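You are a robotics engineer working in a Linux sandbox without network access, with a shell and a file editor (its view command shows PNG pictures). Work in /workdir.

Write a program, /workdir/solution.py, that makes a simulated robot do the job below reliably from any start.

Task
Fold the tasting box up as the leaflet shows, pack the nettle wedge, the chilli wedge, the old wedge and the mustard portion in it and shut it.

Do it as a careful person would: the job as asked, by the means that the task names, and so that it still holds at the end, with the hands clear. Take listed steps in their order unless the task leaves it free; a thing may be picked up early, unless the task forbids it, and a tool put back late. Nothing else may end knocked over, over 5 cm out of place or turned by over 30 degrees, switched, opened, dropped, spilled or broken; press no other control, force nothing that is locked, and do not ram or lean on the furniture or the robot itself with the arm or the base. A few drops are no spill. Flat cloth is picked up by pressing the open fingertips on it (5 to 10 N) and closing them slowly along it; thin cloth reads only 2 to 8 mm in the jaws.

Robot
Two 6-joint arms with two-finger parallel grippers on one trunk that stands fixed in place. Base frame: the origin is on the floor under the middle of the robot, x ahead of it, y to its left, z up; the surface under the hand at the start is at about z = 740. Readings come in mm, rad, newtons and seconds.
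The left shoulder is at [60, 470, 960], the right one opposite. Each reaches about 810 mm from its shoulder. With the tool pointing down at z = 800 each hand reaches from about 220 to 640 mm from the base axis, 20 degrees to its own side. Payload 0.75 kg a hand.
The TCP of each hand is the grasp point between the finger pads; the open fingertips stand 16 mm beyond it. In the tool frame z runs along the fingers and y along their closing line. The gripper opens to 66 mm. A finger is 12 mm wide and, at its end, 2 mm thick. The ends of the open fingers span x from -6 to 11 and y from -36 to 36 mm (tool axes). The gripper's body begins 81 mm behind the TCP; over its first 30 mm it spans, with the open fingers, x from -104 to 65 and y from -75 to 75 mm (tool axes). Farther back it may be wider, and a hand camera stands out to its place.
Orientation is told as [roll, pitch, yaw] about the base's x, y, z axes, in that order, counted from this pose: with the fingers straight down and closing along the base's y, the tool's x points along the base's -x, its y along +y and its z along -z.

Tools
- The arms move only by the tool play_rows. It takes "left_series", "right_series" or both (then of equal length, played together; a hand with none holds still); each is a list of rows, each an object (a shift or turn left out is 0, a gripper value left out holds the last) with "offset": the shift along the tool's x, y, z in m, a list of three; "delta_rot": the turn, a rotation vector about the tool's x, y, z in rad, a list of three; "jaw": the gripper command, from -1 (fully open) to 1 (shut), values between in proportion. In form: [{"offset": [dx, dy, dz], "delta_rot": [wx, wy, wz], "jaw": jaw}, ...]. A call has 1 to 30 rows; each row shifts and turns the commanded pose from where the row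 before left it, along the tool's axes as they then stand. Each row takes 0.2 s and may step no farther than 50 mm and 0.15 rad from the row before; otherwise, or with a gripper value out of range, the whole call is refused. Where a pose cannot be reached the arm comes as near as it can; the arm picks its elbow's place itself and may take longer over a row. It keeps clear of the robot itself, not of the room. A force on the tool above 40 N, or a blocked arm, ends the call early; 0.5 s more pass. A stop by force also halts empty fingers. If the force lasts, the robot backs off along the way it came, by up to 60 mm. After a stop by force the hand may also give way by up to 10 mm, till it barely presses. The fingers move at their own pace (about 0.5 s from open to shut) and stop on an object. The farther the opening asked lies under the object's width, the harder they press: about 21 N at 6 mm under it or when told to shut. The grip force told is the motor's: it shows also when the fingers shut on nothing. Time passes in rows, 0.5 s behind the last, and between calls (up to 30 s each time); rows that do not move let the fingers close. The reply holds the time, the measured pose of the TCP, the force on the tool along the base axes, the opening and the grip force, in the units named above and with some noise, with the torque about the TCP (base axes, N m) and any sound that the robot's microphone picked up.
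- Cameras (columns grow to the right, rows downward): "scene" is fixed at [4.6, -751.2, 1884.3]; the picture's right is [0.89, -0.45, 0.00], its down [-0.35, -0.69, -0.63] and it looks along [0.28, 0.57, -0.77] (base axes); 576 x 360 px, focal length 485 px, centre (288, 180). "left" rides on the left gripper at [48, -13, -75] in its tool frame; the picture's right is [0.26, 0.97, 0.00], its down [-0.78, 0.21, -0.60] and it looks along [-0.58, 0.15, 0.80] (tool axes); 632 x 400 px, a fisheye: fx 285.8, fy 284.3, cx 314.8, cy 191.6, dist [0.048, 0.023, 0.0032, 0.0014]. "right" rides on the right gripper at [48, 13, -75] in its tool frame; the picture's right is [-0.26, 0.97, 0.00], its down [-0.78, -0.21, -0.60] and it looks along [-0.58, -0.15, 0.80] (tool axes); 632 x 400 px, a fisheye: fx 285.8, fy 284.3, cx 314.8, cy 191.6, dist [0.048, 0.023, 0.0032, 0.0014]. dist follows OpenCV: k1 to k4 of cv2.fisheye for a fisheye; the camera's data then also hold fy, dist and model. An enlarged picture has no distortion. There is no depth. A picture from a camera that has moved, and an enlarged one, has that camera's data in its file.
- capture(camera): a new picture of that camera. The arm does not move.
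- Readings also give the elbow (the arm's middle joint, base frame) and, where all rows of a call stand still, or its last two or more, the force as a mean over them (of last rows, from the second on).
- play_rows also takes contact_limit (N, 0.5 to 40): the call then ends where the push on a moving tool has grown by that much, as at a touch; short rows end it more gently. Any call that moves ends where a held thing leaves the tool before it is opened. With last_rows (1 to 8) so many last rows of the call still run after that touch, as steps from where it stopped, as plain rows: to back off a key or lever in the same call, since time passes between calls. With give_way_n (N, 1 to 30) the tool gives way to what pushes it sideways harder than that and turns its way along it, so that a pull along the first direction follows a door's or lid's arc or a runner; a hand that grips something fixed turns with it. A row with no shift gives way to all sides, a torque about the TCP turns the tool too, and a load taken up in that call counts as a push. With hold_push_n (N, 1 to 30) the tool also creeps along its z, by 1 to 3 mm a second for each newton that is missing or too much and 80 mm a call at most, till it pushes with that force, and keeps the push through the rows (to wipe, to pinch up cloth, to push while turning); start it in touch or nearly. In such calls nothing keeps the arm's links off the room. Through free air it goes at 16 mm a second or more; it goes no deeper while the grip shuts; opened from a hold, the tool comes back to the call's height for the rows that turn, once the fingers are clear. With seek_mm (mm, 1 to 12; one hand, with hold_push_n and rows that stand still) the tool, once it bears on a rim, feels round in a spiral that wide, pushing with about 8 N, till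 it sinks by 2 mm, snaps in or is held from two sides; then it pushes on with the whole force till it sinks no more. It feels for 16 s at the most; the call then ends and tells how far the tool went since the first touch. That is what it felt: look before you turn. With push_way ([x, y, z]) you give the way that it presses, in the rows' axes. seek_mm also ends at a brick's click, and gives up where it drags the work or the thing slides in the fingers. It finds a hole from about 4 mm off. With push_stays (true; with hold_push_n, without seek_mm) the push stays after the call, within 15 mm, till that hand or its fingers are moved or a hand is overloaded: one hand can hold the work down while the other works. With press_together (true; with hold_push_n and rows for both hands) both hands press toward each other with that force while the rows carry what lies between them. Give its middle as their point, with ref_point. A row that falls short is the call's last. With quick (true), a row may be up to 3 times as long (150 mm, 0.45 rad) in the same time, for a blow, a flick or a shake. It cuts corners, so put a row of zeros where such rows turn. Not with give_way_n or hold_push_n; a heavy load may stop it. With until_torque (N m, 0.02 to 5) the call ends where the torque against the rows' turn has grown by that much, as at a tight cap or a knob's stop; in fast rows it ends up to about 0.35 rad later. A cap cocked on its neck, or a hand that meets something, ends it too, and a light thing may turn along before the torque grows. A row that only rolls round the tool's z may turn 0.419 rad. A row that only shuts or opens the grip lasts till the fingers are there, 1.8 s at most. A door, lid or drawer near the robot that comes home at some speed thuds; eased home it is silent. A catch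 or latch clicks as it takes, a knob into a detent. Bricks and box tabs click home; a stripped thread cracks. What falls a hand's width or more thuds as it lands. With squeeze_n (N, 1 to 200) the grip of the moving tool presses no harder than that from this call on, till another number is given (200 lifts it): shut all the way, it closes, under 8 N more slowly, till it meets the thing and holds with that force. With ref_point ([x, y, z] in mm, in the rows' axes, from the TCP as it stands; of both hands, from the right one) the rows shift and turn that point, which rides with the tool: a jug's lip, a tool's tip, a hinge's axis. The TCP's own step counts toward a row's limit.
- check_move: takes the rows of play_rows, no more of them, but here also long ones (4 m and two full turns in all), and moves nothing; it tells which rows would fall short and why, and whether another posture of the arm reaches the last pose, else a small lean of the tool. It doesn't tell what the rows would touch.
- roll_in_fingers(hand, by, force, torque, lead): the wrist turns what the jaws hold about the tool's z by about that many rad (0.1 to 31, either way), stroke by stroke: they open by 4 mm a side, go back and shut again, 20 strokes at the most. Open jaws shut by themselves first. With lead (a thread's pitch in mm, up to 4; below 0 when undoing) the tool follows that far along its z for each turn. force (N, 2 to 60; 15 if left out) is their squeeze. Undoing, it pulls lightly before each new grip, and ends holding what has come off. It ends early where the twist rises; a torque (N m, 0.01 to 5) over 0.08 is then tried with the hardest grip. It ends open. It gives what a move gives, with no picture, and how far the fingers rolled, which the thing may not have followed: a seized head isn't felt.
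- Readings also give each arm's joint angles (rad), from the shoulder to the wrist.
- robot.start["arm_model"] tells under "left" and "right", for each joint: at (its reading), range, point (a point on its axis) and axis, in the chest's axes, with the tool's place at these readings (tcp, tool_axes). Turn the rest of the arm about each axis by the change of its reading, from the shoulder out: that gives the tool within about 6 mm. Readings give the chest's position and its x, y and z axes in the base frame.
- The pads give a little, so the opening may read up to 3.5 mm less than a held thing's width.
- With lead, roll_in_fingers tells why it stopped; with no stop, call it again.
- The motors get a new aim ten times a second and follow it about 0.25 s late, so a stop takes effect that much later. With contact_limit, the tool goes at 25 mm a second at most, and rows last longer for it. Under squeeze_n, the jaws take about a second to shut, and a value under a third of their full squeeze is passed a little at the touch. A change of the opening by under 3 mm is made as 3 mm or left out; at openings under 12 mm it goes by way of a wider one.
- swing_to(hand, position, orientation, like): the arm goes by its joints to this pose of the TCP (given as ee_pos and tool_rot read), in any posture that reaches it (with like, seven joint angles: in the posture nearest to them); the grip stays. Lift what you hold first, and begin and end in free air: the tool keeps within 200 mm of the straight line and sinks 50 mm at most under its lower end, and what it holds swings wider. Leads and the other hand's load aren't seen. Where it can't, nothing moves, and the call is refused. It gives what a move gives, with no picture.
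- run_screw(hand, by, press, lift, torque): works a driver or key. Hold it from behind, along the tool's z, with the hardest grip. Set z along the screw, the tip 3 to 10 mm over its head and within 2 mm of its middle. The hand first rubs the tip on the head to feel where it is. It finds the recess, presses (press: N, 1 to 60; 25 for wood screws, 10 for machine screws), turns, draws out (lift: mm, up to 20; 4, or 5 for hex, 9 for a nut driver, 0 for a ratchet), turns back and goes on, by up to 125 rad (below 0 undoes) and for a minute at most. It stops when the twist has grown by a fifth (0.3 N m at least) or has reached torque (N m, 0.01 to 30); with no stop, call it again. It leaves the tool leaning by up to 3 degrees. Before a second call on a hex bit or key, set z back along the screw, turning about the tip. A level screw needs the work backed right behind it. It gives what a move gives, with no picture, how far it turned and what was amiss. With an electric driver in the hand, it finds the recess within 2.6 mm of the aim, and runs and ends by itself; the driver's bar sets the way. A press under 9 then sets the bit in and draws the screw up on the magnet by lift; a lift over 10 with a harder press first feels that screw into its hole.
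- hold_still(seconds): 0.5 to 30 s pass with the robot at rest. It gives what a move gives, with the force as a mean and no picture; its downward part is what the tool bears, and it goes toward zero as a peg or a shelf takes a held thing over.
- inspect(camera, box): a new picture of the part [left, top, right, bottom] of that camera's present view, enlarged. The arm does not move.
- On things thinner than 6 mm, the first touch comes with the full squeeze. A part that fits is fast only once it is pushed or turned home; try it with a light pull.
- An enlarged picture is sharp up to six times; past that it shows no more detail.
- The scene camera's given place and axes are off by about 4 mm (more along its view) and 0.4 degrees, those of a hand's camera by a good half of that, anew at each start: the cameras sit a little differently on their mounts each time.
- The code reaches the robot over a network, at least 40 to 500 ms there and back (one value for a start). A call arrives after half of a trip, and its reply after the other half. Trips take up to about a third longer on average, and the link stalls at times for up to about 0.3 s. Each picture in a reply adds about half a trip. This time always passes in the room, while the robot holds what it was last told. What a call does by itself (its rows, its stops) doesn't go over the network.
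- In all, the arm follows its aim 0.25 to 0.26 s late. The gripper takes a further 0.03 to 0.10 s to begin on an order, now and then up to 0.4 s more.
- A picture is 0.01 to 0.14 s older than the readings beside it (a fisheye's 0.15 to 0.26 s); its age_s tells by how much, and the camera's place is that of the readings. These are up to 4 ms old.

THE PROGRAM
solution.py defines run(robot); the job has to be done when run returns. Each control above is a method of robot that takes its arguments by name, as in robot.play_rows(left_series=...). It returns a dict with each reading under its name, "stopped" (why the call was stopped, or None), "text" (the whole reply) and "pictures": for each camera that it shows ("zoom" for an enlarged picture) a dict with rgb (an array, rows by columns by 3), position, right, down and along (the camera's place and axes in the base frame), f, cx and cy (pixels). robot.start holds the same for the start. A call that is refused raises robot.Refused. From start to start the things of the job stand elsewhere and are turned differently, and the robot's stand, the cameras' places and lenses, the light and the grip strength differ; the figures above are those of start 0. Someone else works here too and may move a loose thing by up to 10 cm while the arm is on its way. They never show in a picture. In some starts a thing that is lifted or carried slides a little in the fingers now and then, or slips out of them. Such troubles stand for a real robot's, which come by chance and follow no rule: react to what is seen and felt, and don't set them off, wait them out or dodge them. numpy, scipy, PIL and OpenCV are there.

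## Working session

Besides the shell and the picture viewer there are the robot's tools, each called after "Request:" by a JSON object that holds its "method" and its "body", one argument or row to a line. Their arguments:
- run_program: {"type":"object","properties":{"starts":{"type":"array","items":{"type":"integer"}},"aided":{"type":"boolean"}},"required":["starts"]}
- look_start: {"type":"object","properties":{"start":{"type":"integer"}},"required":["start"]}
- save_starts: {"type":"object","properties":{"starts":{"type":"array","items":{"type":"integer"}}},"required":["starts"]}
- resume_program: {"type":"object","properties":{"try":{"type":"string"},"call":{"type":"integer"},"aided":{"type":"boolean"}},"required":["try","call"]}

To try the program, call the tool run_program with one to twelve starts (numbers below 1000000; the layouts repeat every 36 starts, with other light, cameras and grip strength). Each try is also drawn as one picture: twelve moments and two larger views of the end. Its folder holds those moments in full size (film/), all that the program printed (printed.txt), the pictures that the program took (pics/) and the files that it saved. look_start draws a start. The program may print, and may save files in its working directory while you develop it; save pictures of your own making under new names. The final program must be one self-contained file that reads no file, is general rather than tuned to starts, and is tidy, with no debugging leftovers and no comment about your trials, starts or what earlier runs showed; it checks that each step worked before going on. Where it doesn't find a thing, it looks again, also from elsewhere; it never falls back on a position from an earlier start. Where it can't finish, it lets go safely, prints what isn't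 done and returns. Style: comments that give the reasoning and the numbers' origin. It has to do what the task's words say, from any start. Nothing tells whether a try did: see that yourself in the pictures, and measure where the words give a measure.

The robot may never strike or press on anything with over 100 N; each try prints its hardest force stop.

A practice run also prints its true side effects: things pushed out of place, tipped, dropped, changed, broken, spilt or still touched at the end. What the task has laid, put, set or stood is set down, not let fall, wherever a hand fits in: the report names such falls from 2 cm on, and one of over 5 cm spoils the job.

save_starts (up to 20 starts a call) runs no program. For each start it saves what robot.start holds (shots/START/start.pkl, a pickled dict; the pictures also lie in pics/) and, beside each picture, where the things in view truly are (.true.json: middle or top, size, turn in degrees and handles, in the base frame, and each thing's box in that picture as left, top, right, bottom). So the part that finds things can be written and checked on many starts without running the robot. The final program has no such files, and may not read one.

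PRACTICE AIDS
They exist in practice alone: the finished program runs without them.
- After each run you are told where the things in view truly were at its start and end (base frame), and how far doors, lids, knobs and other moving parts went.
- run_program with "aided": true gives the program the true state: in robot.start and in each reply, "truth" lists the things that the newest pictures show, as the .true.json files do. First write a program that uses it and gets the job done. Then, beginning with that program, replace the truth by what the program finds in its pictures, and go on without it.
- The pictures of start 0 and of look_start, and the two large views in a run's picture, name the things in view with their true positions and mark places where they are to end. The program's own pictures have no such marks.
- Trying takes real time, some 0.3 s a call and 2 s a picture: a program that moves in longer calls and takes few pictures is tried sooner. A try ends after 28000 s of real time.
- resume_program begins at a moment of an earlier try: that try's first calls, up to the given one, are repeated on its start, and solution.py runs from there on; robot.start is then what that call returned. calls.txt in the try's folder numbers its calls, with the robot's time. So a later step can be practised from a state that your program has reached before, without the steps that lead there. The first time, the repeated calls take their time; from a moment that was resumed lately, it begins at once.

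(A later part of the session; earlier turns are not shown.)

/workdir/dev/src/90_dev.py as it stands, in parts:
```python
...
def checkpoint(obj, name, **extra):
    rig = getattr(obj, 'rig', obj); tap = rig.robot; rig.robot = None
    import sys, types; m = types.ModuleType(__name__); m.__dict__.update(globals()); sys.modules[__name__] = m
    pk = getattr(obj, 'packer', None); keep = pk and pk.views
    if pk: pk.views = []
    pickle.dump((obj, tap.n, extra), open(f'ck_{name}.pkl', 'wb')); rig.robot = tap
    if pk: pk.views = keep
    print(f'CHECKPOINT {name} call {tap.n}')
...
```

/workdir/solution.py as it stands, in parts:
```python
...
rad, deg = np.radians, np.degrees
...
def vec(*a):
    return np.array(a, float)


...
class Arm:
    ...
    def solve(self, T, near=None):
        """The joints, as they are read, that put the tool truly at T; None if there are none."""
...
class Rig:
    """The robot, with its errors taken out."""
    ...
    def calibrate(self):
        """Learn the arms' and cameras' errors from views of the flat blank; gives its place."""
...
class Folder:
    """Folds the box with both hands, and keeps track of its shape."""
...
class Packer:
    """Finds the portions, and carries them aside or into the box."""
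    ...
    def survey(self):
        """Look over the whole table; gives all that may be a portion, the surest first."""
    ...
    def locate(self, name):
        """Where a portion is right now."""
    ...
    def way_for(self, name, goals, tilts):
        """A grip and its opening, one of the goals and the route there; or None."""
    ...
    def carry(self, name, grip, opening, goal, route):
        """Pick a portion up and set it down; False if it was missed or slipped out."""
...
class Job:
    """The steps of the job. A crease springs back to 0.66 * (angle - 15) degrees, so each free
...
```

```bash
cd /workdir; cat dev/src/90_dev*; cat dev/exp/whole.py; cat dev/build.sh; cat dev/src/80_run*; grep -h -E 'grip |lost' runs/094_start*/log.txt | cut -c1-200 | head -60
```

```text
# ======================= DEV ONLY =======================
import pickle, json, os
np.set_printoptions(precision=1, suppress=True, linewidth=220)
class Tap:
    def __init__(s, robot): s._r = robot; s.n = 0; s.last = robot.start; s.start = robot.start; s.Refused = robot.Refused; s.truth = {}; s.log = []; s.verbose = False
    def __getattr__(s, name):
        f = getattr(s._r, name)
        def call(**k):
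            s.n += 1
            r = f(**k)
            if 'left_ee_pos' in r: s.last = r
            for t in r.get('truth') or []: s.truth[t['name'].replace('tasting box ', '')] = dict(t, n=s.n)
            snd = [l for l in r['text'].split('\n') if 'sound' in l.lower() or 'heard' in l.lower() or 'click' in l.lower()]
            if snd or r['stopped']: print('   call', s.n, name, snd, r['stopped'])
            if 'out of reach' in r['text']: print('   call', s.n, [l for l in r['text'].split('\n') if 'truth' not in l and 'joint' not in l][:12], {a: b for a, b in k.items()} if s.verbose else '')
            return r
        return call
def checkpoint(obj, name, **extra):
    rig = getattr(obj, 'rig', obj); tap = rig.robot; rig.robot = None
    import sys, types; m = types.ModuleType(__name__); m.__dict__.update(globals()); sys.modules[__name__] = m
    pk = getattr(obj, 'packer', None); keep = pk and pk.views
    if pk: pk.views = []
    pickle.dump((obj, tap.n, extra), open(f'ck_{name}.pkl', 'wb')); rig.robot = tap
    if pk: pk.views = keep
    print(f'CHECKPOINT {name} call {tap.n}')
def restore(robot, path):
    class U(pickle.Unpickler):
        def find_class(s, m, n): return globals()[n] if n in globals() and 'numpy' not in m else super().find_class(m, n)
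    obj, n, extra = U(open(path, 'rb')).load(); rig = getattr(obj, 'rig', obj); rig.robot = Tap(robot); rig.robot.n = n; rig.mute = False; rig.adrift = getattr(rig, 'adrift', set())
    for a in rig.arms.values():
        if not hasattr(a, 'strain'): a.strain = np.zeros(6)
        if not hasattr(a, 'bias'): a.bias = np.zeros(6)
        if not hasattr(a, 'push'): a.push = np.zeros(3)
    return obj, extra
SHORT = {'right side': 'nS', 'left side': 'fS', 'right front ear': 'nFE', 'left front ear': 'fFE', 'right back ear': 'nBE', 'left back ear': 'fBE', 'front wall': 'FW', 'wall top': 'WT', 'inner wall': 'IW', 'back wall': 'BW', 'lid': 'LID', 'right lid wing': 'nW', 'left lid wing': 'fW', 'lid flap': 'FL'}
def tr(rig):
    t = rig.robot.truth; b = t.get('tasting box')
    return (f"box {b['centre']} {(b['yaw'])%360-180:.0f} t{b['tilt']} " if b else '') + ' '.join(f"{v}={t[k]['now']:.0f}" + ('' if t[k]['n'] == rig.robot.n else '?') for k, v in SHORT.items() if k in t and abs(t[k]['now']) > 0.5)
def snap(rig, name, B, lo=(-170, -200, 0), hi=(170, 230, 130)):
    pts = apply(B, [(a, b, c) for a in (lo[0], hi[0]) for b in (lo[1], hi[1]) for c in (lo[2], hi[2])])
    v = rig.overview(pts); im = np.clip(v.rgb[..., ::-1], 0, 255).astype('u1').copy()
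    cv2.putText(im, name, (4, 16), 0, 0.55, (0, 255, 255), 1); cv2.imwrite(f'snap_{rig.robot.n:04d}.png', im)
    return v
def st(rig, hand, B, tag=''):
    a = rig.arms[hand]; Bi = inverse(B)
    print(tag, hand[0], 'aim', apply(Bi, apply(a.tool(a.aim), TIP)), 'tip', apply(Bi, a.tip()), 'w', a.width, 'F', B[:3, :3].T @ a.force, tr(rig))
TRUE = {'right side': 'near side', 'left side': 'far side', 'right front ear': 'near front ear', 'left front ear': 'far front ear', 'right back ear': 'near back ear', 'left back ear': 'far back ear', 'front wall': 'front', 'wall top': 'top', 'inner wall': 'inner', 'back wall': 'back', 'lid': 'lid', 'right lid wing': 'near wing', 'left lid wing': 'far wing', 'lid flap': 'flap'}
def true_angles(rig):
    t = rig.robot.truth; return {v: t[k]['now'] for k, v in TRUE.items() if k in t}
def hand_boxes(jaw):
    b = [('rail', (-22, -75, -98), (22, 75, -73)), ('mount', (-118, -25, -138), (-25, 25, -95)), ('cam', (20, -30, -97), (65, 30, -70)), ('wrist', (-35, -40, -230), (35, 40, -98))]
    for s in (1, -1):
        for z0, z1 in ((8, 16), (-2, 8), (-15, -2), (-30, -15), (-45, -30), (-73, -45)):
            f = min(1, (16 - (0.6 * z0 + 0.4 * z1)) / 73); y = sorted((s * jaw / 2, s * (jaw / 2 + 2 + 25 * f)))
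            b.append(('finger' if z1 > -40 else 'fbase', (-4 - 26 * f, y[0], z0), (10 + 20 * f, y[1], z1)))
    return [n for n, _, _ in b], np.array([l for _, l, _ in b], float), np.array([h for _, _, h in b], float)
_G = np.array([(a, b, c) for a in np.linspace(0, 1, 5) for b in np.linspace(0, 1, 5) for c in np.linspace(0, 1, 5) if sum(x in (0, 1) for x in (a, b, c)) >= 2])
def hand_points(jaw):
    n, lo, hi = hand_boxes(jaw); return np.repeat(n, len(_G)), (lo[:, None] + (hi - lo)[:, None] * _G).reshape(-1, 3)
def to_hand(T, jaw, P):
    n, lo, hi = hand_boxes(jaw); Q = apply(inverse(T), P)[:, None]; d = np.maximum(lo - Q, Q - hi)
    return n, np.linalg.norm(np.maximum(d, 0), axis=2) + np.minimum(d.max(2), 0)
def panel_points(B, angles):
    M = folded(angles); names, P = [], []
    for k, p in PANELS.items():
        c = p.corners + UP * 1.4
        if abs((M[k][2, 2]) - 1) < 1e-3 and abs(M[k][2, 3]) < 1: continue
        e = np.vstack([np.linspace(a, b, int(np.linalg.norm(b - a) / 6) + 2) for a, b in zip(c, np.roll(c, -1, 0))])
        e = np.vstack([e] + [c.mean(0) + (e[::2] - c.mean(0)) * f for f in (0.75, 0.5, 0.25)])
        P.append(apply(B @ M[k], e)); names += [k] * len(e)
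    return np.array(names), (np.vstack(P) if P else np.zeros((0, 3)))
def clearances(rig, state, B=None, angles=None):
    """state: hand -> (q, jaw, push)"""
    out = {}; T = {h: rig.arms[h].tool(state[h][0]) for h in HANDS}
    def put_(k, d): out[k] = min(out.get(k, 999), d)
    for h, o in (HANDS, HANDS[::-1]):
        n, P = hand_points(state[h][1]); P = apply(T[h], P)
        m, d = to_hand(T[o], state[o][1], P); i, j = np.unravel_index(d.argmin(), d.shape); put_(f'{h[0]}.{n[i]}-{o[0]}.{m[j]}', d.min())
        body = n != 'finger'; i = P[body, 2].argmin(); put_(f'{h[0]}.{n[body][i]}-table', P[body, 2].min() - TABLE)
        a = rig.arms[h]; C = apply(a.nominal(state[h][0] + sum(a.loads(state[h][0], state[h][2]))), hand_points(state[h][1])[1])
        put_(f'{h[0]}-platform', np.maximum(C[:, 0] - 180, C[:, 2] - 840).min())
        d = (590 + 0.577 * (P[:, 2] - TABLE) - P[:, 0]) * 0.866 + 999 * (np.abs(P[:, 1]) > 340); put_(f'{h[0]}.{n[d.argmin()]}-leaflet', d.min())
        q = state[h][0]; m = deg(np.minimum(q - Q_MIN, Q_MAX - q)); put_(f'{h[0]}-q{m.argmin() + 1}', m.min()); put_(f'{h[0]}-singular', abs(deg(q[4])))
        put_(f'{h[0]}-reach', 606 - np.linalg.norm(a.links(state[h][0])[1] - a.shoulder))
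        if angles:
            pn, PP = panel_points(B, angles)
            if len(PP):
                m, d = to_hand(T[h], state[h][1], PP); d = d[:, [k != 'finger' for k in m]]; m = [k for k in m if k != 'finger']
                i, j = np.unravel_index(d.argmin(), d.shape); put_(f'{h[0]}.{m[j]}-{pn[i]}', d.min())
    return out
WORST = {}
_play = Rig.play
def _checked(self, tracks, **options):
    if getattr(self, 'watch', True) and isinstance(self.robot, Tap):
        worst = {}; st_ = {h: (a.aim, a.width if a.jaw is None else a.jaw, a.push) for h, a in self.arms.items()}
        B = truthB(self) if 'tasting box' in self.robot.truth else None; ang = true_angles(self) if B is not None else None
        if B is None: B, ang = getattr(self, 'devB', None), getattr(self, 'devang', None)
        for i in range(max(len(t) for t in tracks.values())):
            for h, t in tracks.items():
                s = t[min(i, len(t) - 1)]; st_[h] = (s[0], st_[h][1] if s[1] is None else s[1], s[2] if len(s) > 2 and s[2] is not None else np.zeros(3))
            for k, d in clearances(self, st_, B, ang).items(): worst[k] = min(worst.get(k, 999), d)
        for k, d in worst.items(): WORST[k] = min(WORST.get(k, 999), d)
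        bad = {k: round(d) for k, d in worst.items() if d < (3 if 'finger' in k else 4 if '-q' in k or 'sing' in k else 10)}
        if bad and not getattr(self, 'mute', False) and bad != getattr(self, 'lastbad', None): print('   !! call', self.robot.n + 1, bad)
        self.lastbad = bad
    return _play(self, tracks, **options)
Rig.play = _checked
def shot(rig, hand, name=''):
    im = rig.robot.capture(camera=hand)['pictures'][hand]['rgb'][..., ::-1].copy()
    cv2.putText(im, name, (4, 16), 0, 0.55, (0, 255, 255), 1); cv2.imwrite(f'snap_{rig.robot.n:04d}.png', im)
import traceback, sys
def guarded(f):
    def g(robot):
        try: f(robot)
        except Exception as e: print('EXC', repr(e), [(x.name, x.lineno) for x in traceback.extract_tb(sys.exc_info()[2])][1:])
    return g
def quiet(f):
    """prints go to log.txt, so that the tool's reply stays short"""
    def g(robot):
        out = sys.stdout; sys.stdout = open('log.txt', 'w', buffering=1)
        try: guarded(f)(robot)
        finally: sys.stdout = out
        print(open('log.txt').read()[-200:].split('\n', 1)[-1])
    return g
log = print
def short(k): return {v: SHORT[t] for t, v in TRUE.items()}.get(k, k)
def dev_seen(f, views, shape, ranges):
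    rig = f.rig; t = true_angles(rig); n = rig.robot.n
    print(f'SEE {n} {shape.values([])} n{shape.support}', ' '.join(f"{short(k)}={a:.0f}" + (f"({t[k]:.0f})" if k in t else '') for k, a in shape.angles.items() if k not in f.fixed), tr(rig)[:32] if t else '')
    pickle.dump(dict(views=[(v.lens, v.T, cv2.imencode('.png', np.clip(v.raw, 0, 255).astype('u1'))[1]) for v in views], before=(f.shape.place, f.shape.angles), after=(shape.place, shape.angles), ranges=ranges, fixed=list(f.fixed), truth=t), open(f'see_{n:04d}.pkl', 'wb'))
def dev_note(f, hand, F, tag):
    rig = f.rig; a, b = f.finger(hand, F, -1), f.finger(hand, F, 1); t = rig.robot.truth
    ch = ' '.join(f"{v}={t[k]['now']:.0f}" for k, v in SHORT.items() if k in t and t[k]['n'] == rig.robot.n and abs(t[k]['now'] - f.angle(TRUE[k])) > 2.5 and (not getattr(f, 'only', None) or v in f.only))
    print(f"  {tag}: in({a[0]:.1f},{a[2]:.1f}) out({b[0]:.1f},{b[2]:.1f}) g{rig.robot.last.get(hand + '_grasp_force', 0):.0f} F{F[:3, :3].T @ felt(rig.arms[hand])} {ch}" + (f" TILT{t['tasting box']['tilt']}" if t.get('tasting box', {}).get('tilt', 0) > 1 else ''))
def felt(a):
    J = np.stack([a.loads(a.q, d)[1] for d in np.eye(3)], 1)
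    w = STIFFNESS / STIFFNESS.max()
    return np.linalg.lstsq(J * w[:, None] ** 0.5, (a.aim + a.strain - a.q) * w ** 0.5, rcond=None)[0]
_vinit = View.__init__
def _vi(self, picture, T, mount=None): _vinit(self, picture, T, mount); self.raw = picture['rgb']
View.__init__ = _vi
def truthB(rig):
    b = rig.robot.truth['tasting box']; return flat(b['centre'][0], b['centre'][1], rad(b['yaw'] - 180))
def dev_item(rig, name, hand):
    t = rig.robot.truth.get(name)
    if not t: return ''
    return f"tip {rig.arms[hand].tip()} true {t['centre']} y{t['yaw']} t{t['tilt']}" + ('' if t['n'] == rig.robot.n else '?')
def dev_lid(box, tag):
    rig = box.rig; F = box.shape.frame; b = rig.robot.truth.get('tasting box', {'centre': [], 'tilt': ''})
    print(' ', tag, 'L', box.finger('left', F)[1:], rig.arms['left'].force[1:], 'R', *[box.finger('right', F @ crease(NONE, V), k)[::2] for k in (1, -1)], rig.arms['right'].force[1:], 'box', b['centre'][:2], b['tilt'],
          ' '.join(f"{SHORT[k]}={t['now']:.0f}" + ('' if t['n'] == rig.robot.n else '?') for k, t in rig.robot.truth.items() if k in ('lid', 'back wall', 'lid flap')))
_aread = Arm.read
def _ar(self, reply): _aread(self, reply); self.force = np.array(reply[self.name + "_wrist_force"])
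Arm.read = _ar
_run = run
Rig.watch = False
def run(robot):
    tap = Tap(robot)
    try: _run(tap)
    finally:
        class R: robot = tap
        r = tap.capture(camera='scene'); print('END', r.get('time_s'), tap.n, tr(R))
#!/bin/bash
cd /workdir; cat dev/src/*.py $1 > solution.py; echo 'run = quiet(run)' >> solution.py; python3 -m py_compile solution.py


def run(robot):
    rig = Rig(robot)
    job = Job(rig)
    steps = [("make room for the blank", job.prepare), ("fold the sides up", job.sides),
             ("fold the ears in", job.ears), ("lock the front wall", job.front),
             ("pack the portions", job.pack), ("fold the wings and the flap in", job.wings),
             ("shut the lid", job.shut)]
    try:
        while steps:
            steps[0][1]()
            checkpoint(job, steps[0][1].__name__)
            del steps[0]
        print("The box is folded, packed and shut.")
    except Exception as why:
        log(traceback.format_exc()[-600:])
        print(f"Not done: {', '.join(name for name, _ in steps)} ({why}).")
    for retreat in [rig.back_off] * bool(steps) + [rig.rest]:
        try:
            retreat()
        except (Trouble, robot.Refused) as why:
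            print(f"The hands could not be taken right out of the way ({why}).")
   grip 31.5 g5.0 tip [360.5 375.6 746.4] true [359.0, 375.0, 752.0] y-44.0 t0
   grip 33.8 g4.1 tip [573.2 306.4 745.1] true [576.0, 305.0, 752.0] y-167.0 t0
   grip 34.3 g4.5 tip [356.2   7.  746. ] true [354.0, 2.0, 755.0] y91.0 t0
   grip 31.7 g5.6 tip [363.  391.8 746.7] true [361.0, 391.0, 752.0] y0.0 t0
   grip 34.7 g4.5 tip [356.5  10.6 745.9] true [354.0, 5.0, 755.0] y91.0 t0
   grip 33.6 g3.8 tip [ 470.3 -379.1  745.7] true [470.0, -382.0, 752.0] y156.0 t0
   grip 31.7 g6.7 tip [356.1  22.4 746.2] true [354.0, 22.0, 755.0] y-91.0 t0
   grip 48.3 g4.6 tip [ 622.1 -384.3  744.4] true [621.0, -388.0, 752.0] y162.0 t0
   grip 48.8 g4.4 tip [359.4  12.  749.3] true [357.0, 12.0, 755.0] y162.0 t0
   grip 32.4 g3.7 tip [474.  410.4 746.7] true [471.0, 410.0, 752.0] y52.0 t0
   grip 34.8 g4.7 tip [355.6  13.9 745.7] true [354.0, 11.0, 755.0] y92.0 t0
   grip 31.6 g4.4 tip [346.  431.4 746.7] true [343.0, 433.0, 752.0] y-23.0 t0
   grip 34.6 g4.1 tip [356.6  14.8 748.6] true [355.0, 12.0, 755.0] y90.0 t0
   grip 32.9 g4.1 tip [ 393.4 -411.9  746.1] true [392.0, -407.0, 752.0] y-78.0 t0
   grip 30.2 g3.2 tip [357.9  27.4 747. ] true [356.0, 28.0, 755.0] y-90.0 t0
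   grip 48.9 g3.0 tip [ 341.6 -324.3  745.5] true [343.0, -322.0, 752.0] y90.0 t0
   grip 48.9 g3.0 tip [359.9  16.7 747.8] true [359.0, 18.0, 755.0] y91.0 t0
   grip 32.9 g3.7 tip [545.9 341.9 745.5] true [547.0, 340.0, 752.0] y-67.0 t0
   grip 34.0 g3.4 tip [352.8   7.6 747.4] true [353.0, 1.0, 755.0] y91.0 t0
   grip 34.8 g4.1 tip [397.9 471.6 746.6] true [399.0, 474.0, 752.0] y-75.0 t0
   grip 35.1 g3.3 tip [352.6   5.3 746.7] true [353.0, -3.0, 755.0] y89.0 t0
   grip 33.3 g4.4 tip [ 544.  -350.4  748.1] true [545.0, -356.0, 752.0] y140.0 t0
   grip 31.1 g3.5 tip [352.1  20.  746.7] true [353.0, 17.0, 755.0] y-91.0 t0
   grip 48.1 g4.0 tip [ 596.9 -457.6  744.4] true [597.0, -461.0, 752.0] y82.0 t0
   grip 48.8 g2.9 tip [353.5  12.2 749.1] true [354.0, 9.0, 755.0] y81.0 t0
   grip 33.2 g4.4 tip [ 311.9 -281.2  746.7] true [314.0, -277.0, 752.0] y-66.0 t0
   grip 30.1 g5.5 tip [509.8 396.8 745.2] true [516.0, 397.0, 752.0] y10.0 t0
   grip 35.0 g6.3 tip [348.2  13.9 745.5] true [352.0, 8.0, 755.0] y89.0 t0
   grip 33.6 g5.7 tip [442.9 489.9 745.8] true [445.0, 492.0, 752.0] y-47.0 t0
   grip 34.7 g4.7 tip [347.8   6.9 745.9] true [351.0, 2.0, 755.0] y88.0 t0
   grip 31.4 g4.4 tip [ 439.9 -387.7  747.3] true [442.0, -389.0, 752.0] y-3.0 t0
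   grip 29.8 g3.5 tip [346.4  25.2 746. ] true [351.0, 23.0, 755.0] y-89.0 t0
   grip 49.0 g3.3 tip [ 358.  -468.9  745.6] true [363.0, -470.0, 752.0] y-115.0 t0
   grip 47.8 g5.3 tip [352.6  14.4 747.1] true [357.0, 14.0, 755.0] y-115.0 t0
   grip 33.6 g5.7 tip [ 390.6 -337.4  746.3] true [394.0, -336.0, 752.0] y-78.0 t0
   grip 48.0 g3.9 tip [ 543.  -278.9  742.7] true [547.0, -282.0, 752.0] y40.0 t0
   grip 34.1 g6.2 tip [553.7 423.4 745.8] true [560.0, 416.0, 752.0] y114.0 t0
   grip 33.8 g5.2 tip [352.   11.7 746. ] true [355.0, 5.0, 755.0] y90.0 t0
   grip 32.6 g6.2 tip [328.4 410.3 746. ] true [330.0, 406.0, 752.0] y42.0 t0
   grip 35.0 g5.4 tip [353.2  14.4 746.7] true [356.0, 6.0, 755.0] y90.0 t0
   grip 32.4 g5.6 tip [ 379.6 -391.9  745.3] true [381.0, -395.0, 752.0] y-1.0 t0
   grip 31.0 g5.5 tip [354.4  29.3 746.3] true [358.0, 27.0, 755.0] y-90.0 t0
   grip 49.4 g3.3 tip [ 550.8 -370.9  747.1] true [554.0, -373.0, 752.0] y40.0 t0
   grip 48.5 g4.3 tip [352.1  21.  747.7] true [356.0, 16.0, 755.0] y39.0 t0
   grip 33.1 g3.7 tip [ 562.3 -278.9  744.4] true [565.0, -280.0, 752.0] y-172.0 t0
   grip 33.4 g6.1 tip [537.8 332.1 742.8] true [538.0, 333.0, 752.0] y-100.0 t0
   grip 34.6 g4.8 tip [349.    9.6 748.6] true [349.0, 3.0, 755.0] y89.0 t0
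   grip 33.1 g4.2 tip [288.7 471.9 747.7] true [288.0, 472.0, 752.0] y-60.0 t0
   grip 35.3 g4.5 tip [353.1   9.7 744.1] true [353.0, 2.0, 755.0] y91.0 t0
   grip 33.1 g4.0 tip [ 557.2 -369.1  743.2] true [560.0, -371.0, 752.0] y179.0 t0
   grip 32.3 g5.5 tip [352.7  26.7 748. ] true [353.0, 27.0, 755.0] y-90.0 t0
   grip 48.3 g4.5 tip [ 280.3 -341.2  745.2] true [281.0, -342.0, 752.0] y-64.0 t0
   grip 49.0 g2.8 tip [351.3  17.  749.5] true [352.0, 15.0, 755.0] y-63.0 t0
   grip 33.6 g3.9 tip [424.4 318.1 745.3] true [423.0, 316.0, 752.0] y64.0 t0
   grip 49.0 g6.1 tip [ 404.7 -348.   745.5] true [407.0, -347.0, 752.0] y40.0 t0
   grip 35.5 g6.2 tip [667.2 308.7 742.5] true [671.0, 308.0, 752.0] y157.0 t0
   grip 34.6 g3.4 tip [350.    8.1 745.4] true [350.0, 5.0, 755.0] y91.0 t0
   grip 32.7 g3.0 tip [440.4 368.5 745.3] true [438.0, 370.0, 752.0] y1.0 t0
   grip 35.3 g3.9 tip [348.7  11.5 747. ] true [348.0, 8.0, 755.0] y89.0 t0
   grip 35.3 g6.1 tip [ 564.8 -378.7  742.7] true [570.0, -381.0, 752.0] y147.0 t0
```

```bash
cd /workdir; cat dev/src/20_arm*; cat dev/src/10_base*
```

```text
# ---------------------------------------------------------------------------------------------
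# The arms
# ---------------------------------------------------------------------------------------------

HANDS = ("left", "right")
OTHER = {"left": "right", "right": "left"}
TOOL_DOWN = np.diag([-1.0, 1.0, -1.0])      # the tool's axes at roll = pitch = yaw = 0
UPPER_ARM = vec(59.5, 0, 300)               # link lengths, from robot.start["arm_model"]
FOREARM, WRIST_TO_TCP = 300.0, 199.8
Q_MIN = vec(-3.054, -1.815, 0.035, -3.054, -1.833, -3.054)
Q_MAX = vec(3.054, 1.222, 3.107, 3.054, 2.199, 3.054)
TIP = vec(2.5, 0, 16)                       # middle of the shut fingertips, in the tool frame
# Each joint sags under the weight that it bears, and stops short of its command by its friction,
# which grows with that weight. The numbers are fitted to the joints' readings in free air; with
# them in the command, the tool's error falls from 8 mm to 1 mm.
WEIGHTS = vec(2.26 / 300, 4.66 / 300, 1.0)            # of elbow, wrist (per mm) and hand
SAG = rad([0, 0.13, 0.13, 0.45, 0.33, 0])             # per unit of their moment
FRICTION, FRICTION_BY_SAG = rad([0.26, 0.16, 0.17, 0.07, 0.05, 0.31]), 0.47
STIFFNESS = 1000 * vec(90, 265, 240, 55, 100, 30)     # N mm per rad, from pressing on a table


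def about_y(a):
    c, s = np.cos(a), np.sin(a)
    return np.array([[c, 0, s], [0, 1, 0], [-s, 0, c]])


def about_z(a):
    c, s = np.cos(a), np.sin(a)
    return np.array([[c, -s, 0], [s, c, 0], [0, 0, 1]])


class Arm:
    """Kinematics and state of one arm.

    `nominal` poses are those that the robot reads and is commanded in. True poses follow from
    them by `error`: six joint offsets, the pose of the arm's foot and that of its camera.
    """

    def __init__(self, name, start):
        self.name = name
        self.side = 1 if name == "left" else -1
        self.shoulder = vec(60, 470 * self.side, 960)
        self.signs = vec(-self.side, 1, 1, -self.side, 1, -self.side)
        self.error = np.zeros(18)
        self.read(start)
        self.mount = inverse(self.nominal(self.q)) @ camera_pose(start["pictures"][name])
        self.bias = np.zeros(6)             # what the command has to make up for besides sag
        self.jaw = 66.0
        self.restart(self.nominal(self.q), self.q)

    def restart(self, command, aim):
        self.command = command              # the pose that the robot adds the next row to
        self.aim = aim                      # where the joints are meant to be
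        self.push = np.zeros(3)             # the force that the fingertips are meant to push with
        self.strain = np.zeros(6)           # how far the command lies beyond the aim for that
        self.way = np.zeros(6)              # the way each joint last went, -1 to 1

    def read(self, reply):
        name = self.name
        R = Rotation.from_euler("xyz", reply[name + "_tool_rot"]).as_matrix() @ TOOL_DOWN
        joints = np.array(reply[name + "_joint angles"])[[0, 1, 3, 4, 5, 6]] * self.signs
        # The pose is read more finely than the joints, but fixes them badly near a singularity.
        q = self.joints_for(pose(reply[name + "_ee_pos"], R), joints)
        self.q = q if q is not None and np.abs(q - joints).max() < 0.005 else joints
        self.width = reply[name + "_gripper_width"]

    def links(self, q):
        """Elbow, wrist and the tool's axes."""
        A = about_z(q[0]) @ about_y(q[1])
        B = A @ about_y(q[2])
        elbow = self.shoulder + A @ UPPER_ARM
        return elbow, elbow + B[:, 2] * FOREARM, B @ about_z(q[3]) @ about_y(q[4]) @ about_z(q[5])

    def nominal(self, q):
        _, wrist, R = self.links(q)
        return pose(wrist + R[:, 2] * WRIST_TO_TCP, R)

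    def joints_for(self, T, near):
        """Elbow-up joints for a nominal pose, the wrist as near as can be to `near`."""
        w = T[:3, 3] - WRIST_TO_TCP * T[:3, 2] - self.shoulder
        upper, crook = np.linalg.norm(UPPER_ARM), np.arctan2(UPPER_ARM[0], UPPER_ARM[2])
        c = (w @ w - upper ** 2 - FOREARM ** 2) / (2 * upper * FOREARM)
        if abs(c) > 1:
            return None
        bend = np.arccos(c)
        q1 = np.arctan2(w[1], w[0])
        q2 = (np.arctan2(np.hypot(w[0], w[1]), w[2]) - crook
              - np.arctan2(FOREARM * np.sin(bend), upper + FOREARM * c))
        q3 = bend + crook
        M = (about_z(q1) @ about_y(q2 + q3)).T @ T[:3, :3]
        both = [vec(q1, q2, q3, np.arctan2(s * M[1, 2], s * M[0, 2]),
                    s * np.arccos(np.clip(M[2, 2], -1, 1)), np.arctan2(s * M[2, 1], -s * M[2, 0]))
                for s in (1, -1)]
        return both[0] if near is None else min(both, key=lambda q: np.abs(q - near).sum())

    def tool(self, q=None, error=None):
        """The tool's true pose."""
        e = self.error if error is None else error
        return small(e[6:12], self.shoulder) @ self.nominal((self.q if q is None else q) + rad(e[:6]))

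    def camera(self, q, error=None):
        e = self.error if error is None else error
        return self.tool(q, e) @ self.mount @ small(e[12:])

    def tip(self):
        return apply(self.tool(), TIP)

    def solve(self, T, near=None):
        """The joints, as they are read, that put the tool truly at T; None if there are none."""
        offsets = rad(self.error[:6])
        q = self.joints_for(inverse(small(self.error[6:12], self.shoulder)) @ T,
                            None if near is None else near + offsets)
        if q is None:
            return None
        q = q - offsets
        # With the elbow straighter than 0.2 rad, the allowance for friction would be out of reach.
        fits = (q > Q_MIN + 0.03).all() and (q < Q_MAX - 0.03).all() and q[2] > 0.4
        return q if fits else None

    def loads(self, q, push):
        """How far the joints give under the arm's weight, and under a push of the fingertips."""
        def energies(q):
            elbow, wrist, R = self.links(q)
            tip = wrist + R @ (TIP + UP * WRIST_TO_TCP)
            return vec(WEIGHTS @ (elbow[2], wrist[2], R[2, 2]), tip @ push)

        slopes = (np.array([energies(q + d) for d in np.eye(6) * 1e-4]) - energies(q)) / 1e-4
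        return slopes[:, 0] * SAG, slopes[:, 1] / STIFFNESS

    def idle(self, q):
        """The command that keeps the joints at q, with no push."""
        return self.nominal(q + self.loads(q, NONE)[0] + self.bias)

    def row(self, q, jaw=None, push=None):
        """The row that takes the joints to q, and pushes there. It moves the book-keeping on."""
        self.push = np.zeros(3) if push is None else push
        sag, strain = self.loads(q, self.push)
        self.way = np.clip(self.way + (q + strain - self.aim - self.strain) / rad(0.08), -1, 1)
        self.aim, self.strain = q, strain
        friction = FRICTION + FRICTION_BY_SAG * np.abs(sag + strain)
        command = self.nominal(q + sag + strain + friction * self.way + self.bias)
        # A row may be 50 mm and 0.15 rad long; the next one makes up for what is cut off.
        command = between(self.command, command, 1 / max(1, *np.divide(gap(self.command, command), (49, 0.147))))
        step = inverse(self.command) @ command
        self.command = command
        row = {"offset": (step[:3, 3] / 1000).tolist(), "delta_rot": turn_of(step[:3, :3]).tolist()}
        if jaw is not None and jaw != self.jaw:
            self.jaw = jaw
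            row["jaw"] = float(np.clip(1 - jaw / 33, -1, 1))
        return row
"""Fold the tasting box, pack it and shut it.

The arms and cameras are first calibrated on the outline of the flat blank. Then one hand holds
the card while the other folds it: sides, ears, front wall. The portions go in while the back wall
still lies flat, so that none has to be carried over a wall. The wings and the flap are creased
against the table, the back wall and lid are raised, and the flap is tucked in as the lid comes
down. After each move a model of hinged panels is fitted to pictures from both hands, and the
move is repeated until the model shows that it has worked.
"""
import re

import cv2
import numpy as np
from scipy.ndimage import map_coordinates
from scipy.spatial.transform import Rotation

TABLE = 740.0            # height of the table top (mm), from the task sheet
UP, NONE = np.array([0.0, 0.0, 1.0]), np.zeros(3)
rad, deg = np.radians, np.degrees


class Trouble(Exception):
    """A step did not work, and trying again would not help."""


class Stopped(Trouble):
    """The robot ended a move early."""


# ---------------------------------------------------------------------------------------------
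# Poses are 4 x 4 matrices in mm.
# ---------------------------------------------------------------------------------------------

def vec(*a):
    return np.array(a, float)


def unit(v):
    v = np.asarray(v, float)
    return v / (np.linalg.norm(v, axis=-1, keepdims=True) + 1e-12)


def turn(w):
    """Rotation matrix of a rotation vector."""
    return cv2.Rodrigues(np.array(w, float))[0]


def turn_of(R):
    return Rotation.from_matrix(R).as_rotvec()


def pose(p=(0, 0, 0), R=None):
    T = np.eye(4)
    T[:3, 3] = p
    if R is not None:
        T[:3, :3] = R
    return T


def inverse(T):
    return pose(-T[:3, :3].T @ T[:3, 3], T[:3, :3].T)


def apply(T, X):
    return np.asarray(X, float) @ T[:3, :3].T + T[:3, 3]


def about(point, w):
    """The turn by the rotation vector w about a point."""
    R = turn(w)
    return pose(point - R @ point, R)


def small(x, point=np.zeros(3)):
    """A correction of x[:3] mm and x[3:] degrees about a point."""
    return pose(x[:3]) @ about(point, rad(x[3:]))


def flat(x, y, yaw):
    """The frame of something that lies on the table."""
    return pose((x, y, TABLE), turn(UP * yaw))


def between(A, B, s):
    return pose(A[:3, 3] + s * (B[:3, 3] - A[:3, 3]),
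                A[:3, :3] @ turn(s * turn_of(A[:3, :3].T @ B[:3, :3])))


def gap(A, B):
    """Distance (mm) and angle (rad) between two poses."""
    return (np.linalg.norm(A[:3, 3] - B[:3, 3]),
            np.linalg.norm(turn_of(A[:3, :3].T @ B[:3, :3])))
```

```bash
cd /workdir; cat dev/src/70_job*; grep -h -B2 -A2 -E 'lost' runs/09[0-4]_start*/log.txt | cut -c1-160 | head -120
```

```text
# ---------------------------------------------------------------------------------------------
# The job
# ---------------------------------------------------------------------------------------------

# The places of the box at which both hands reach all that a part of the work needs.
TRAY_PLACE, PACK_PLACE, LID_PLACE, SHUT_PLACE = vec(400, 60, 0), vec(350, 210, 0), vec(400, 150, 0), vec(385, 0, 0)
LOCKED = {"top": 88, "inner": 92, "near front ear": 90, "far front ear": 90}


class Job:
    """The steps of the job. A crease springs back to 0.66 * (angle - 15) degrees, so each free
    panel is bent to about 155 degrees to stay square, and every step ends with a look at it."""

    def __init__(self, rig):
        self.rig = rig
        self.box = self.packer = self.place = None

    def attempt(self, act, *arguments):
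        """Do something to the box, and take the hands off it whether that works or not."""
        try:
            act(*arguments)
            self.box.release()
        except Trouble as why:
            log('   STOPPED', why)
            self.box.holder = None
            self.rig.back_off()

    def until(self, done, act, tries, failure, guesses=({},), **ranges):
        """Act and look until a test passes. `ranges` are those of the creases that the act moves."""
        for count in range(tries):
            if done():
                return
            if act != self.slide:
                self.keep_within(16)
            self.attempt(act, count)
            self.box.see(guesses, **ranges)
        if not done():
            raise Trouble(failure)

    def slide(self, _):
        self.box.slide(self.place)

    def keep_within(self, margin):
        """Slide the box back if it, or a point 200 mm out on it, is so far from its place."""
        self.until(lambda: np.abs((self.box.shape.place - self.place) * (1, 1, 200)).max() < margin,
                   self.slide, 6, "the box would not slide into place")

    def bring(self, place, middle, margin):
        self.place, self.box.middle = place, middle
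        self.keep_within(margin)

    def for_arm(self, hand, place):
        """A place, shifted by the error of the foot of the arm whose reach it tests."""
        return place + np.r_[self.rig.arms[hand].error[6:8], 0]

    def swept(self, goal, angles):
        """The outlines that the box covers on its way to a place."""
        steps = [outlines(Shape(place, angles)) for place in np.linspace(self.box.shape.place, goal, 5)[1:]]
        return [np.vstack(panel) for panel in zip(*steps)]

    def prepare(self):
        self.box = Folder(self.rig, self.rig.calibrate())
        self.packer = Packer(self.box)
        goal = self.for_arm("left", TRAY_PLACE)
        # The left hand lies low beyond the blank's end when it lifts the front wall.
        hand = apply(flat(*goal), [(u, v, 0) for u in (-30, 30) for v in (200, 262)])
        tray = apply(flat(*self.for_arm("left", PACK_PLACE)), PANELS["floor"].corners)
        self.packer.clear(self.swept(goal, {}) + [hand, tray])
        self.box.shape = self.rig.find(self.box.shape)
        self.bring(goal, 0, 5)

    def stand_up(self, name, hand, lift, push, top, least, **others):
        """Fold a side, wing or flap. `lift` and `push` are where to hold, and where along the crease to work."""
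        box, pushed = self.box, []

        def fold(count):
            # The pushing pad is sure to catch an edge that stands at 11 degrees, and mostly one at 8.
            least_start = 20 if count - 1 in pushed else 11 if count < 3 else 8
            if box.angle(name) < least_start:
                box.hold(hand, lift[0], jaw=56, press=26)
                box.start_fold(name, lift[1])
            else:
                pushed.append(count)
                box.hold(hand, push[0], press=24)
                box.push_over(name, push[1], top + 4 * (box.angle(name) > 45))

        self.until(lambda: box.angle(name) > least, fold, 14, f"the {name} would not stay up",
                   **{name: (-3, 110)}, **others)

    def sides(self):
        for where in ("far", "near"):
            self.stand_up(where + " side", "right", ((0, -15), 70), ((0, 22), 43), 152, 82,
                          **{f"{where} {end} ear": (-60, 20) for end in ("front", "back")})

    def ears(self):
        box, sides = self.box, {"far side": (70, 100), "near side": (70, 100)}
        # The back ears are bent farther and for longer: nothing pushes them square afterwards.
        for end, hand, spot, jaw, top, dwell in (("back", "left", (0, 50), 60, 163, 6),
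                                                 ("front", "right", (0, -35), 50, 160, 1)):
            ears = [f"{where} {end} ear" for where in ("far", "near")]

            def fold(_):
                box.hold(hand, spot, jaw=jaw, tilt=22, press=22)
                for ear in ears:
                    if box.angle(ear) < 70:
                        box.fold_ear(ear, top, dwell)
                for side in sides if end == "front" else ():
                    box.nudge(side)

            self.until(lambda: min(map(box.angle, ears)) > 70, fold, 3, f"the {end} ears would not stay in",
                       **sides, **dict.fromkeys(ears, (-40, 120)))

    def front(self):
        box, rig = self.box, self.rig

        def lift(_):
            box.hold("right", (0, -35), jaw=50, tilt=22)
            box.lift_edge("front", 109.5)

        def roll():
            clicks = rig.clicks
            box.hold("right", (0, -35), jaw=50, tilt=22)
            if box.roll_front():
                box.press_top()
            if rig.clicks > clicks:
                box.shape.angles.update(LOCKED, front=89.5)
                box.fixed = list(LOCKED)

        for _ in range(4):
            self.until(lambda: box.angle("front") > 6, lift, 10, "the front wall would not lift", front=(-3, 45))
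            checkpoint(self, f'edge{_}')
            self.attempt(roll)
            if box.fixed:
                box.see(front=(40, 95))
            else:
                box.see([{"front": 6, "top": 0, "inner": 0}, {"front": 50, "top": 40, "inner": 10},
                         {"front": 50, "top": 55, "inner": 50}], front=(-3, 70), top=(0, 70), inner=(0, 70))
            # A wall that is not locked springs back to 50 degrees; a locked one may read 10 too low.
            if box.fixed and box.angle("front") > 70:
                box.shape.angles["front"] = 89.5
                return
            box.fixed = []
        raise Trouble("the inner wall's tabs would not click home")

    def pack(self):
        goal = self.for_arm("left", PACK_PLACE)
        self.packer.clear(self.swept(goal, self.box.shape.angles))
        self.bring(goal, -110, 8)
        for name in PORTIONS:
            self.packer.pack(name)

    def wings(self):
        self.bring(self.for_arm("right", LID_PLACE), -225, 8)
        for where in ("far", "near"):
            self.stand_up(where + " wing", "left", ((0, -195), -280), ((0, -232), -255), 157, 85)
        # The flap is left short of square, so that it will spring against the front wall.
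        self.stand_up("flap", "left", ((0, -195), 0), ((0, -240), 0), 125, 55)

    def shut(self):
        box = self.box

        def turned():
            return box.angle("back") + box.angle("lid")

        def lift(_):
            box.pinch_front()
            box.tuck_ear(1)
            box.tuck_ear(-1)
            box.raise_lid()

        def close(count):
            if turned() < 166:
                box.push_lid()
                if not box.tuck_flap():
                    return
            box.press_lid(min(8 + 4 * count, 16))

        self.bring(SHUT_PLACE, -50, 10)
        checkpoint(self, 'back')
        self.until(lambda: turned() > 14, lift, 3, "the lid would not lift", back=(0, 60), lid=(-6, 40))
        checkpoint(self, 'raised')
        self.until(lambda: turned() > 174, close, 4, "the lid would not stay shut",
                   [{"back": 88, "lid": 92, "flap": 88}, {"back": 82, "lid": 58, "flap": 45},
                    {"back": 50, "lid": 52, "flap": 45}, {"back": 25, "lid": 0}],
                   back=(15, 90), lid=(-6, 96), flap=(0, 100))
   grip 31.9 g5.2 tip [472.7 386.5 746.4] true [477.0, 384.0, 752.0] y13.0 t0
   call 483 play_rows [] stopped in row 5 (left hand): the held thing left the tool; the commanded pose is now the measured one
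   lost stopped in row 5 (left hand): the held thing left the tool; the commanded pose is now the measured one 0.0
   put tip [502.5 387.2 837.2] true [475.0, 384.0, 752.0] y10.0 t0
SEE 490 [351.3 203.2  -0.3] n386 fS=93(90) fBE=97(95) nS=89(90) nBE=94(90) FW=93(90) box [355.0, 201.0, 741.0] 0 t0 n
--
   grip 36.3 g3.3 tip [721.1 391.  751.4] true [724.0, 391.0, 752.0] y87.0 t0
   call 526 play_rows [] stopped in row 5 (left hand): the held thing left the tool; the commanded pose is now the measured one
   lost stopped in row 5 (left hand): the held thing left the tool; the commanded pose is now the measured one 0.0
   put tip [678.8 397.7 839.3] true [700.0, 398.0, 752.0] y82.0 t0
SEE 533 [349.  205.    0.2] n412 fS=91(90) fBE=98(95) nS=91(90) nBE=94(90) FW=89(90) box [352.0, 207.0, 741.0] 0 t0 n
--
   grip 36.0 g3.7 tip [692.6 400.8 747.6] true [695.0, 400.0, 752.0] y81.0 t1
   call 553 play_rows [] stopped in row 5 (left hand): the held thing left the tool; the commanded pose is now the measured one
   lost stopped in row 5 (left hand): the held thing left the tool; the commanded pose is now the measured one 27.5
   call 556 play_rows [] stopped in row 8 (left hand): the held thing left the tool; the commanded pose is now the measured one
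   put tip [695.7 397.6 840.3] true [711.0, 411.0, 752.0] y83.0 t0
--
   grip 33.3 g3.0 tip [703.3 411.7 749.9] true [706.0, 414.0, 753.0] y81.0 t4
   call 584 play_rows [] stopped in row 8 (left hand): the held thing left the tool; the commanded pose is now the measured one
   lost stopped in row 8 (left hand): the held thing left the tool; the commanded pose is now the measured one 20.2
   put tip [706.7 409.7 841.9] true [718.0, 436.0, 752.0] y85.0 t0
SEE 592 [348.6 204.9   0.2] n398 fS=91(90) fBE=99(95) nS=91(90) nBE=94(90) FW=90(90) box [352.0, 207.0, 741.0] 0 t0 n
--
   grip 33.2 g4.8 tip [ 392.8 -412.2  745.5] true [392.0, -407.0, 752.0] y-77.0 t0
   call 581 play_rows [] stopped in row 20 (right hand): the held thing left the tool; the commanded pose is now the measured one
   lost stopped in row 20 (right hand): the held thing left the tool; the commanded pose is now the measured one 0.0
   put tip [363.7 -45.7 838.6] true [364.0, -94.0, 755.0] y-93.0 t0
SEE 588 [358.3 206.2   0.2] n362 fS=92(90) fBE=98(94) nS=90(90) nBE=96(91) FW=92(90) box [357.0, 208.0, 742.0] 0 t0 n
--
   grip 34.3 g3.7 tip [ 390.1 -339.3  745.4] true [393.0, -337.0, 752.0] y-78.0 t0
   call 102 play_rows [] stopped in row 17 (right hand): the held thing left the tool; the commanded pose is now the measured one
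   lost stopped in row 17 (right hand): the held thing left the tool; the commanded pose is now the measured one 0.0
   put tip [ 381.6 -389.3  837.9] true [388.0, -378.0, 752.0] y11.0 t0
   look old wedge [ 381.3 -390.8] [(0.66, 'old', [394.0, -375.0, 11.0])]
--
   carried 32.9 tip [351.1   9.3 782.7] true [352.0, 4.0, 788.0] y90.0 t0
   call 535 play_rows [] stopped in row 6 (left hand): the held thing left the tool; the commanded pose is now the measured one
   lost stopped in row 6 (left hand): the held thing left the tool; the commanded pose is now the measured one 29.2
   call 540 play_rows [] stopped in row 22 (left hand): the held thing left the tool; the commanded pose is now the measured one
   put tip [343.  391.9 839.5] true [352.0, 388.0, 752.0] y-1.0 t0
```

```bash
cd /workdir; cp solution.py dev/old/final_097.py; cat > dev/exp/e50.py <<'E'
def run(robot):
    tap = Tap(robot); rig = Rig(tap); rig.watch = False
    box = Folder(rig, rig.calibrate()); pk = Packer(box); job = Job(rig); job.box, job.packer = box, pk
    pk.places = {name: place for _, name, place in pk.survey()[::-1]}
    checkpoint(job, 'cal')
    name = 'old wedge'
    for goal in [(560, -460, 100), (670, -345, 104), (560, -460, 100), (670, -345, 104), (560, -460, 100), (670, -345, 104), (560, -460, 100), (560, -360, 100), (560, -460, 100)]:
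        goal = vec(goal[0], goal[1], rad(goal[2]))
        pk.locate(name)
        for tilts in ([t] for t in range(0, 33, 4)):
            way = pk.way_for(name, [goal], tilts)
            if way: break
        print('GOAL', goal, 'tilt', tilts, way and way[0][:3, 0], way and deg(rig.arms['right'].solve(way[0])))
        if way: print('DONE', pk.carry(name, *way))
E
dev/build.sh dev/exp/e50.py
```

```text
(no output)
```

Request:
{"method": "run_program", "body": {
  "starts": [84],
  "aided": true
}}

```text
start 84: the program ran to its end; ended at 388 s after 227 calls; force stops 0; side effects: none; picture: runs/099_start84/film.png
truly, at the start (base frame, mm): tasting box middle [476.0, 30.0, 741.0], turned -176.0 degrees; nettle wedge middle [631.0, 374.0, 752.0], turned 144.0 degrees; tasting box inside top [476.0, 28.0, 743.0], turned -176.0 degrees; chilli wedge middle [477.0, 384.0, 752.0], turned 13.0 degrees; old wedge middle [637.0, -422.0, 752.0], turned 125.0 degrees; mustard portion middle [459.0, -405.0, 752.0], turned -174.0 degrees; tasting box right front ear middle [349.0, 143.0, 741.0], turned to -0.0 degrees (shut 90.0, open 0.0); tasting box right side middle [358.0, 21.0, 741.0], turned to 0.0 degrees (shut 90.0, open 0.0); tasting box right back ear middle [367.0, -101.0, 741.0], turned to 0.0 degrees (shut 90.0, open 0.0); tasting box front wall middle [466.0, 153.0, 741.0], turned to -0.0 degrees (shut 90.0, open 0.0); tasting box wall top middle [464.0, 182.0, 741.0], turned to -0.0 degrees (shut 90.0, open 0.0); tasting box inner wall middle [462.0, 212.0, 741.0], turned to -0.0 degrees (shut 90.0, open 0.0); tasting box right lid wing middle [386.0, -222.0, 741.0], turned to 0.0 degrees (shut 90.0, open 0.0); tasting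 box back wall middle [485.0, -93.0, 741.0], turned to -0.0 degrees (shut 90.0, open 0.0); tasting box lid middle [494.0, -211.0, 741.0], turned to 0.0 degrees (shut 90.0, open 0.0); tasting box left front ear middle [584.0, 161.0, 741.0], turned to -0.0 degrees (shut 90.0, open 0.0)
truly, at the end (base frame, mm): tasting box middle [476.0, 30.0, 741.0], turned -176.0 degrees; nettle wedge middle [631.0, 374.0, 752.0], turned 144.0 degrees; tasting box inside top [476.0, 28.0, 743.0], turned -176.0 degrees; chilli wedge middle [477.0, 384.0, 752.0], turned 13.0 degrees; old wedge middle [664.0, -348.0, 752.0], turned 98.0 degrees; mustard portion middle [459.0, -405.0, 752.0], turned -174.0 degrees; tasting box left lid wing middle [601.0, -206.0, 741.0], turned to 0.0 degrees (shut 90.0, open 0.0); tasting box lid flap middle [502.0, -324.0, 741.0], turned to 0.0 degrees (shut 90.0, open 0.0); tasting box lid middle [494.0, -211.0, 741.0], turned to 0.0 degrees (shut 90.0, open 0.0); tasting box left back ear middle [602.0, -84.0, 741.0], turned to 0.0 degrees (shut 90.0, open 0.0); leaflet middle [774.0, -43.0, 873.0], turned -77.0 degrees; tasting box inner wall middle [462.0, 212.0, 741.0], turned to -0.0 degrees (shut 90.0, open 0.0); tasting box right lid wing middle [386.0, -222.0, 741.0], turned to 0.0 degrees (shut 90.0, open 0.0); tasting box back wall middle [485.0, -93.0, 741.0], turned to -0.0 degrees (shut 90.0, open 0.0); tasting box wall top middle [464.0, 182.0, 741.0], turned to -0.0 degrees (shut 90.0, open 0.0); tasting box right front ear middle [349.0, 143.0, 741.0], turned to -0.0 degrees (shut 90.0, open 0.0)
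truly, parts that move: tasting box right front ear turns from 90 (shut) to 0 (open) degrees: -0 at the start, -0 to -0 on the way, -0 at the end; tasting box right side turns from 90 (shut) to 0 (open) degrees: 0 at the start, 0 to 0 on the way, 0 at the end; tasting box right back ear turns from 90 (shut) to 0 (open) degrees: 0 at the start, 0 to 0 on the way, 0 at the end; tasting box front wall turns from 90 (shut) to 0 (open) degrees: -0 at the start, -0 to -0 on the way, -0 at the end; tasting box wall top turns from 90 (shut) to 0 (open) degrees: -0 at the start, -0 to -0 on the way, -0 at the end; tasting box inner wall turns from 90 (shut) to 0 (open) degrees: -0 at the start, -0 to -0 on the way, -0 at the end; tasting box right lid wing turns from 90 (shut) to 0 (open) degrees: 0 at the start, 0 to 0 on the way, 0 at the end; tasting box back wall turns from 90 (shut) to 0 (open) degrees: -0 at the start, -0 to -0 on the way, -0 at the end
   lost stopped in row 4 (right hand): the held thing left the tool; the commanded pose is now the measured one 0.0
   put tip [ 663.  -344.3  838.2] true [664.0, -348.0, 752.0] y98.0 t0
DONE False
```

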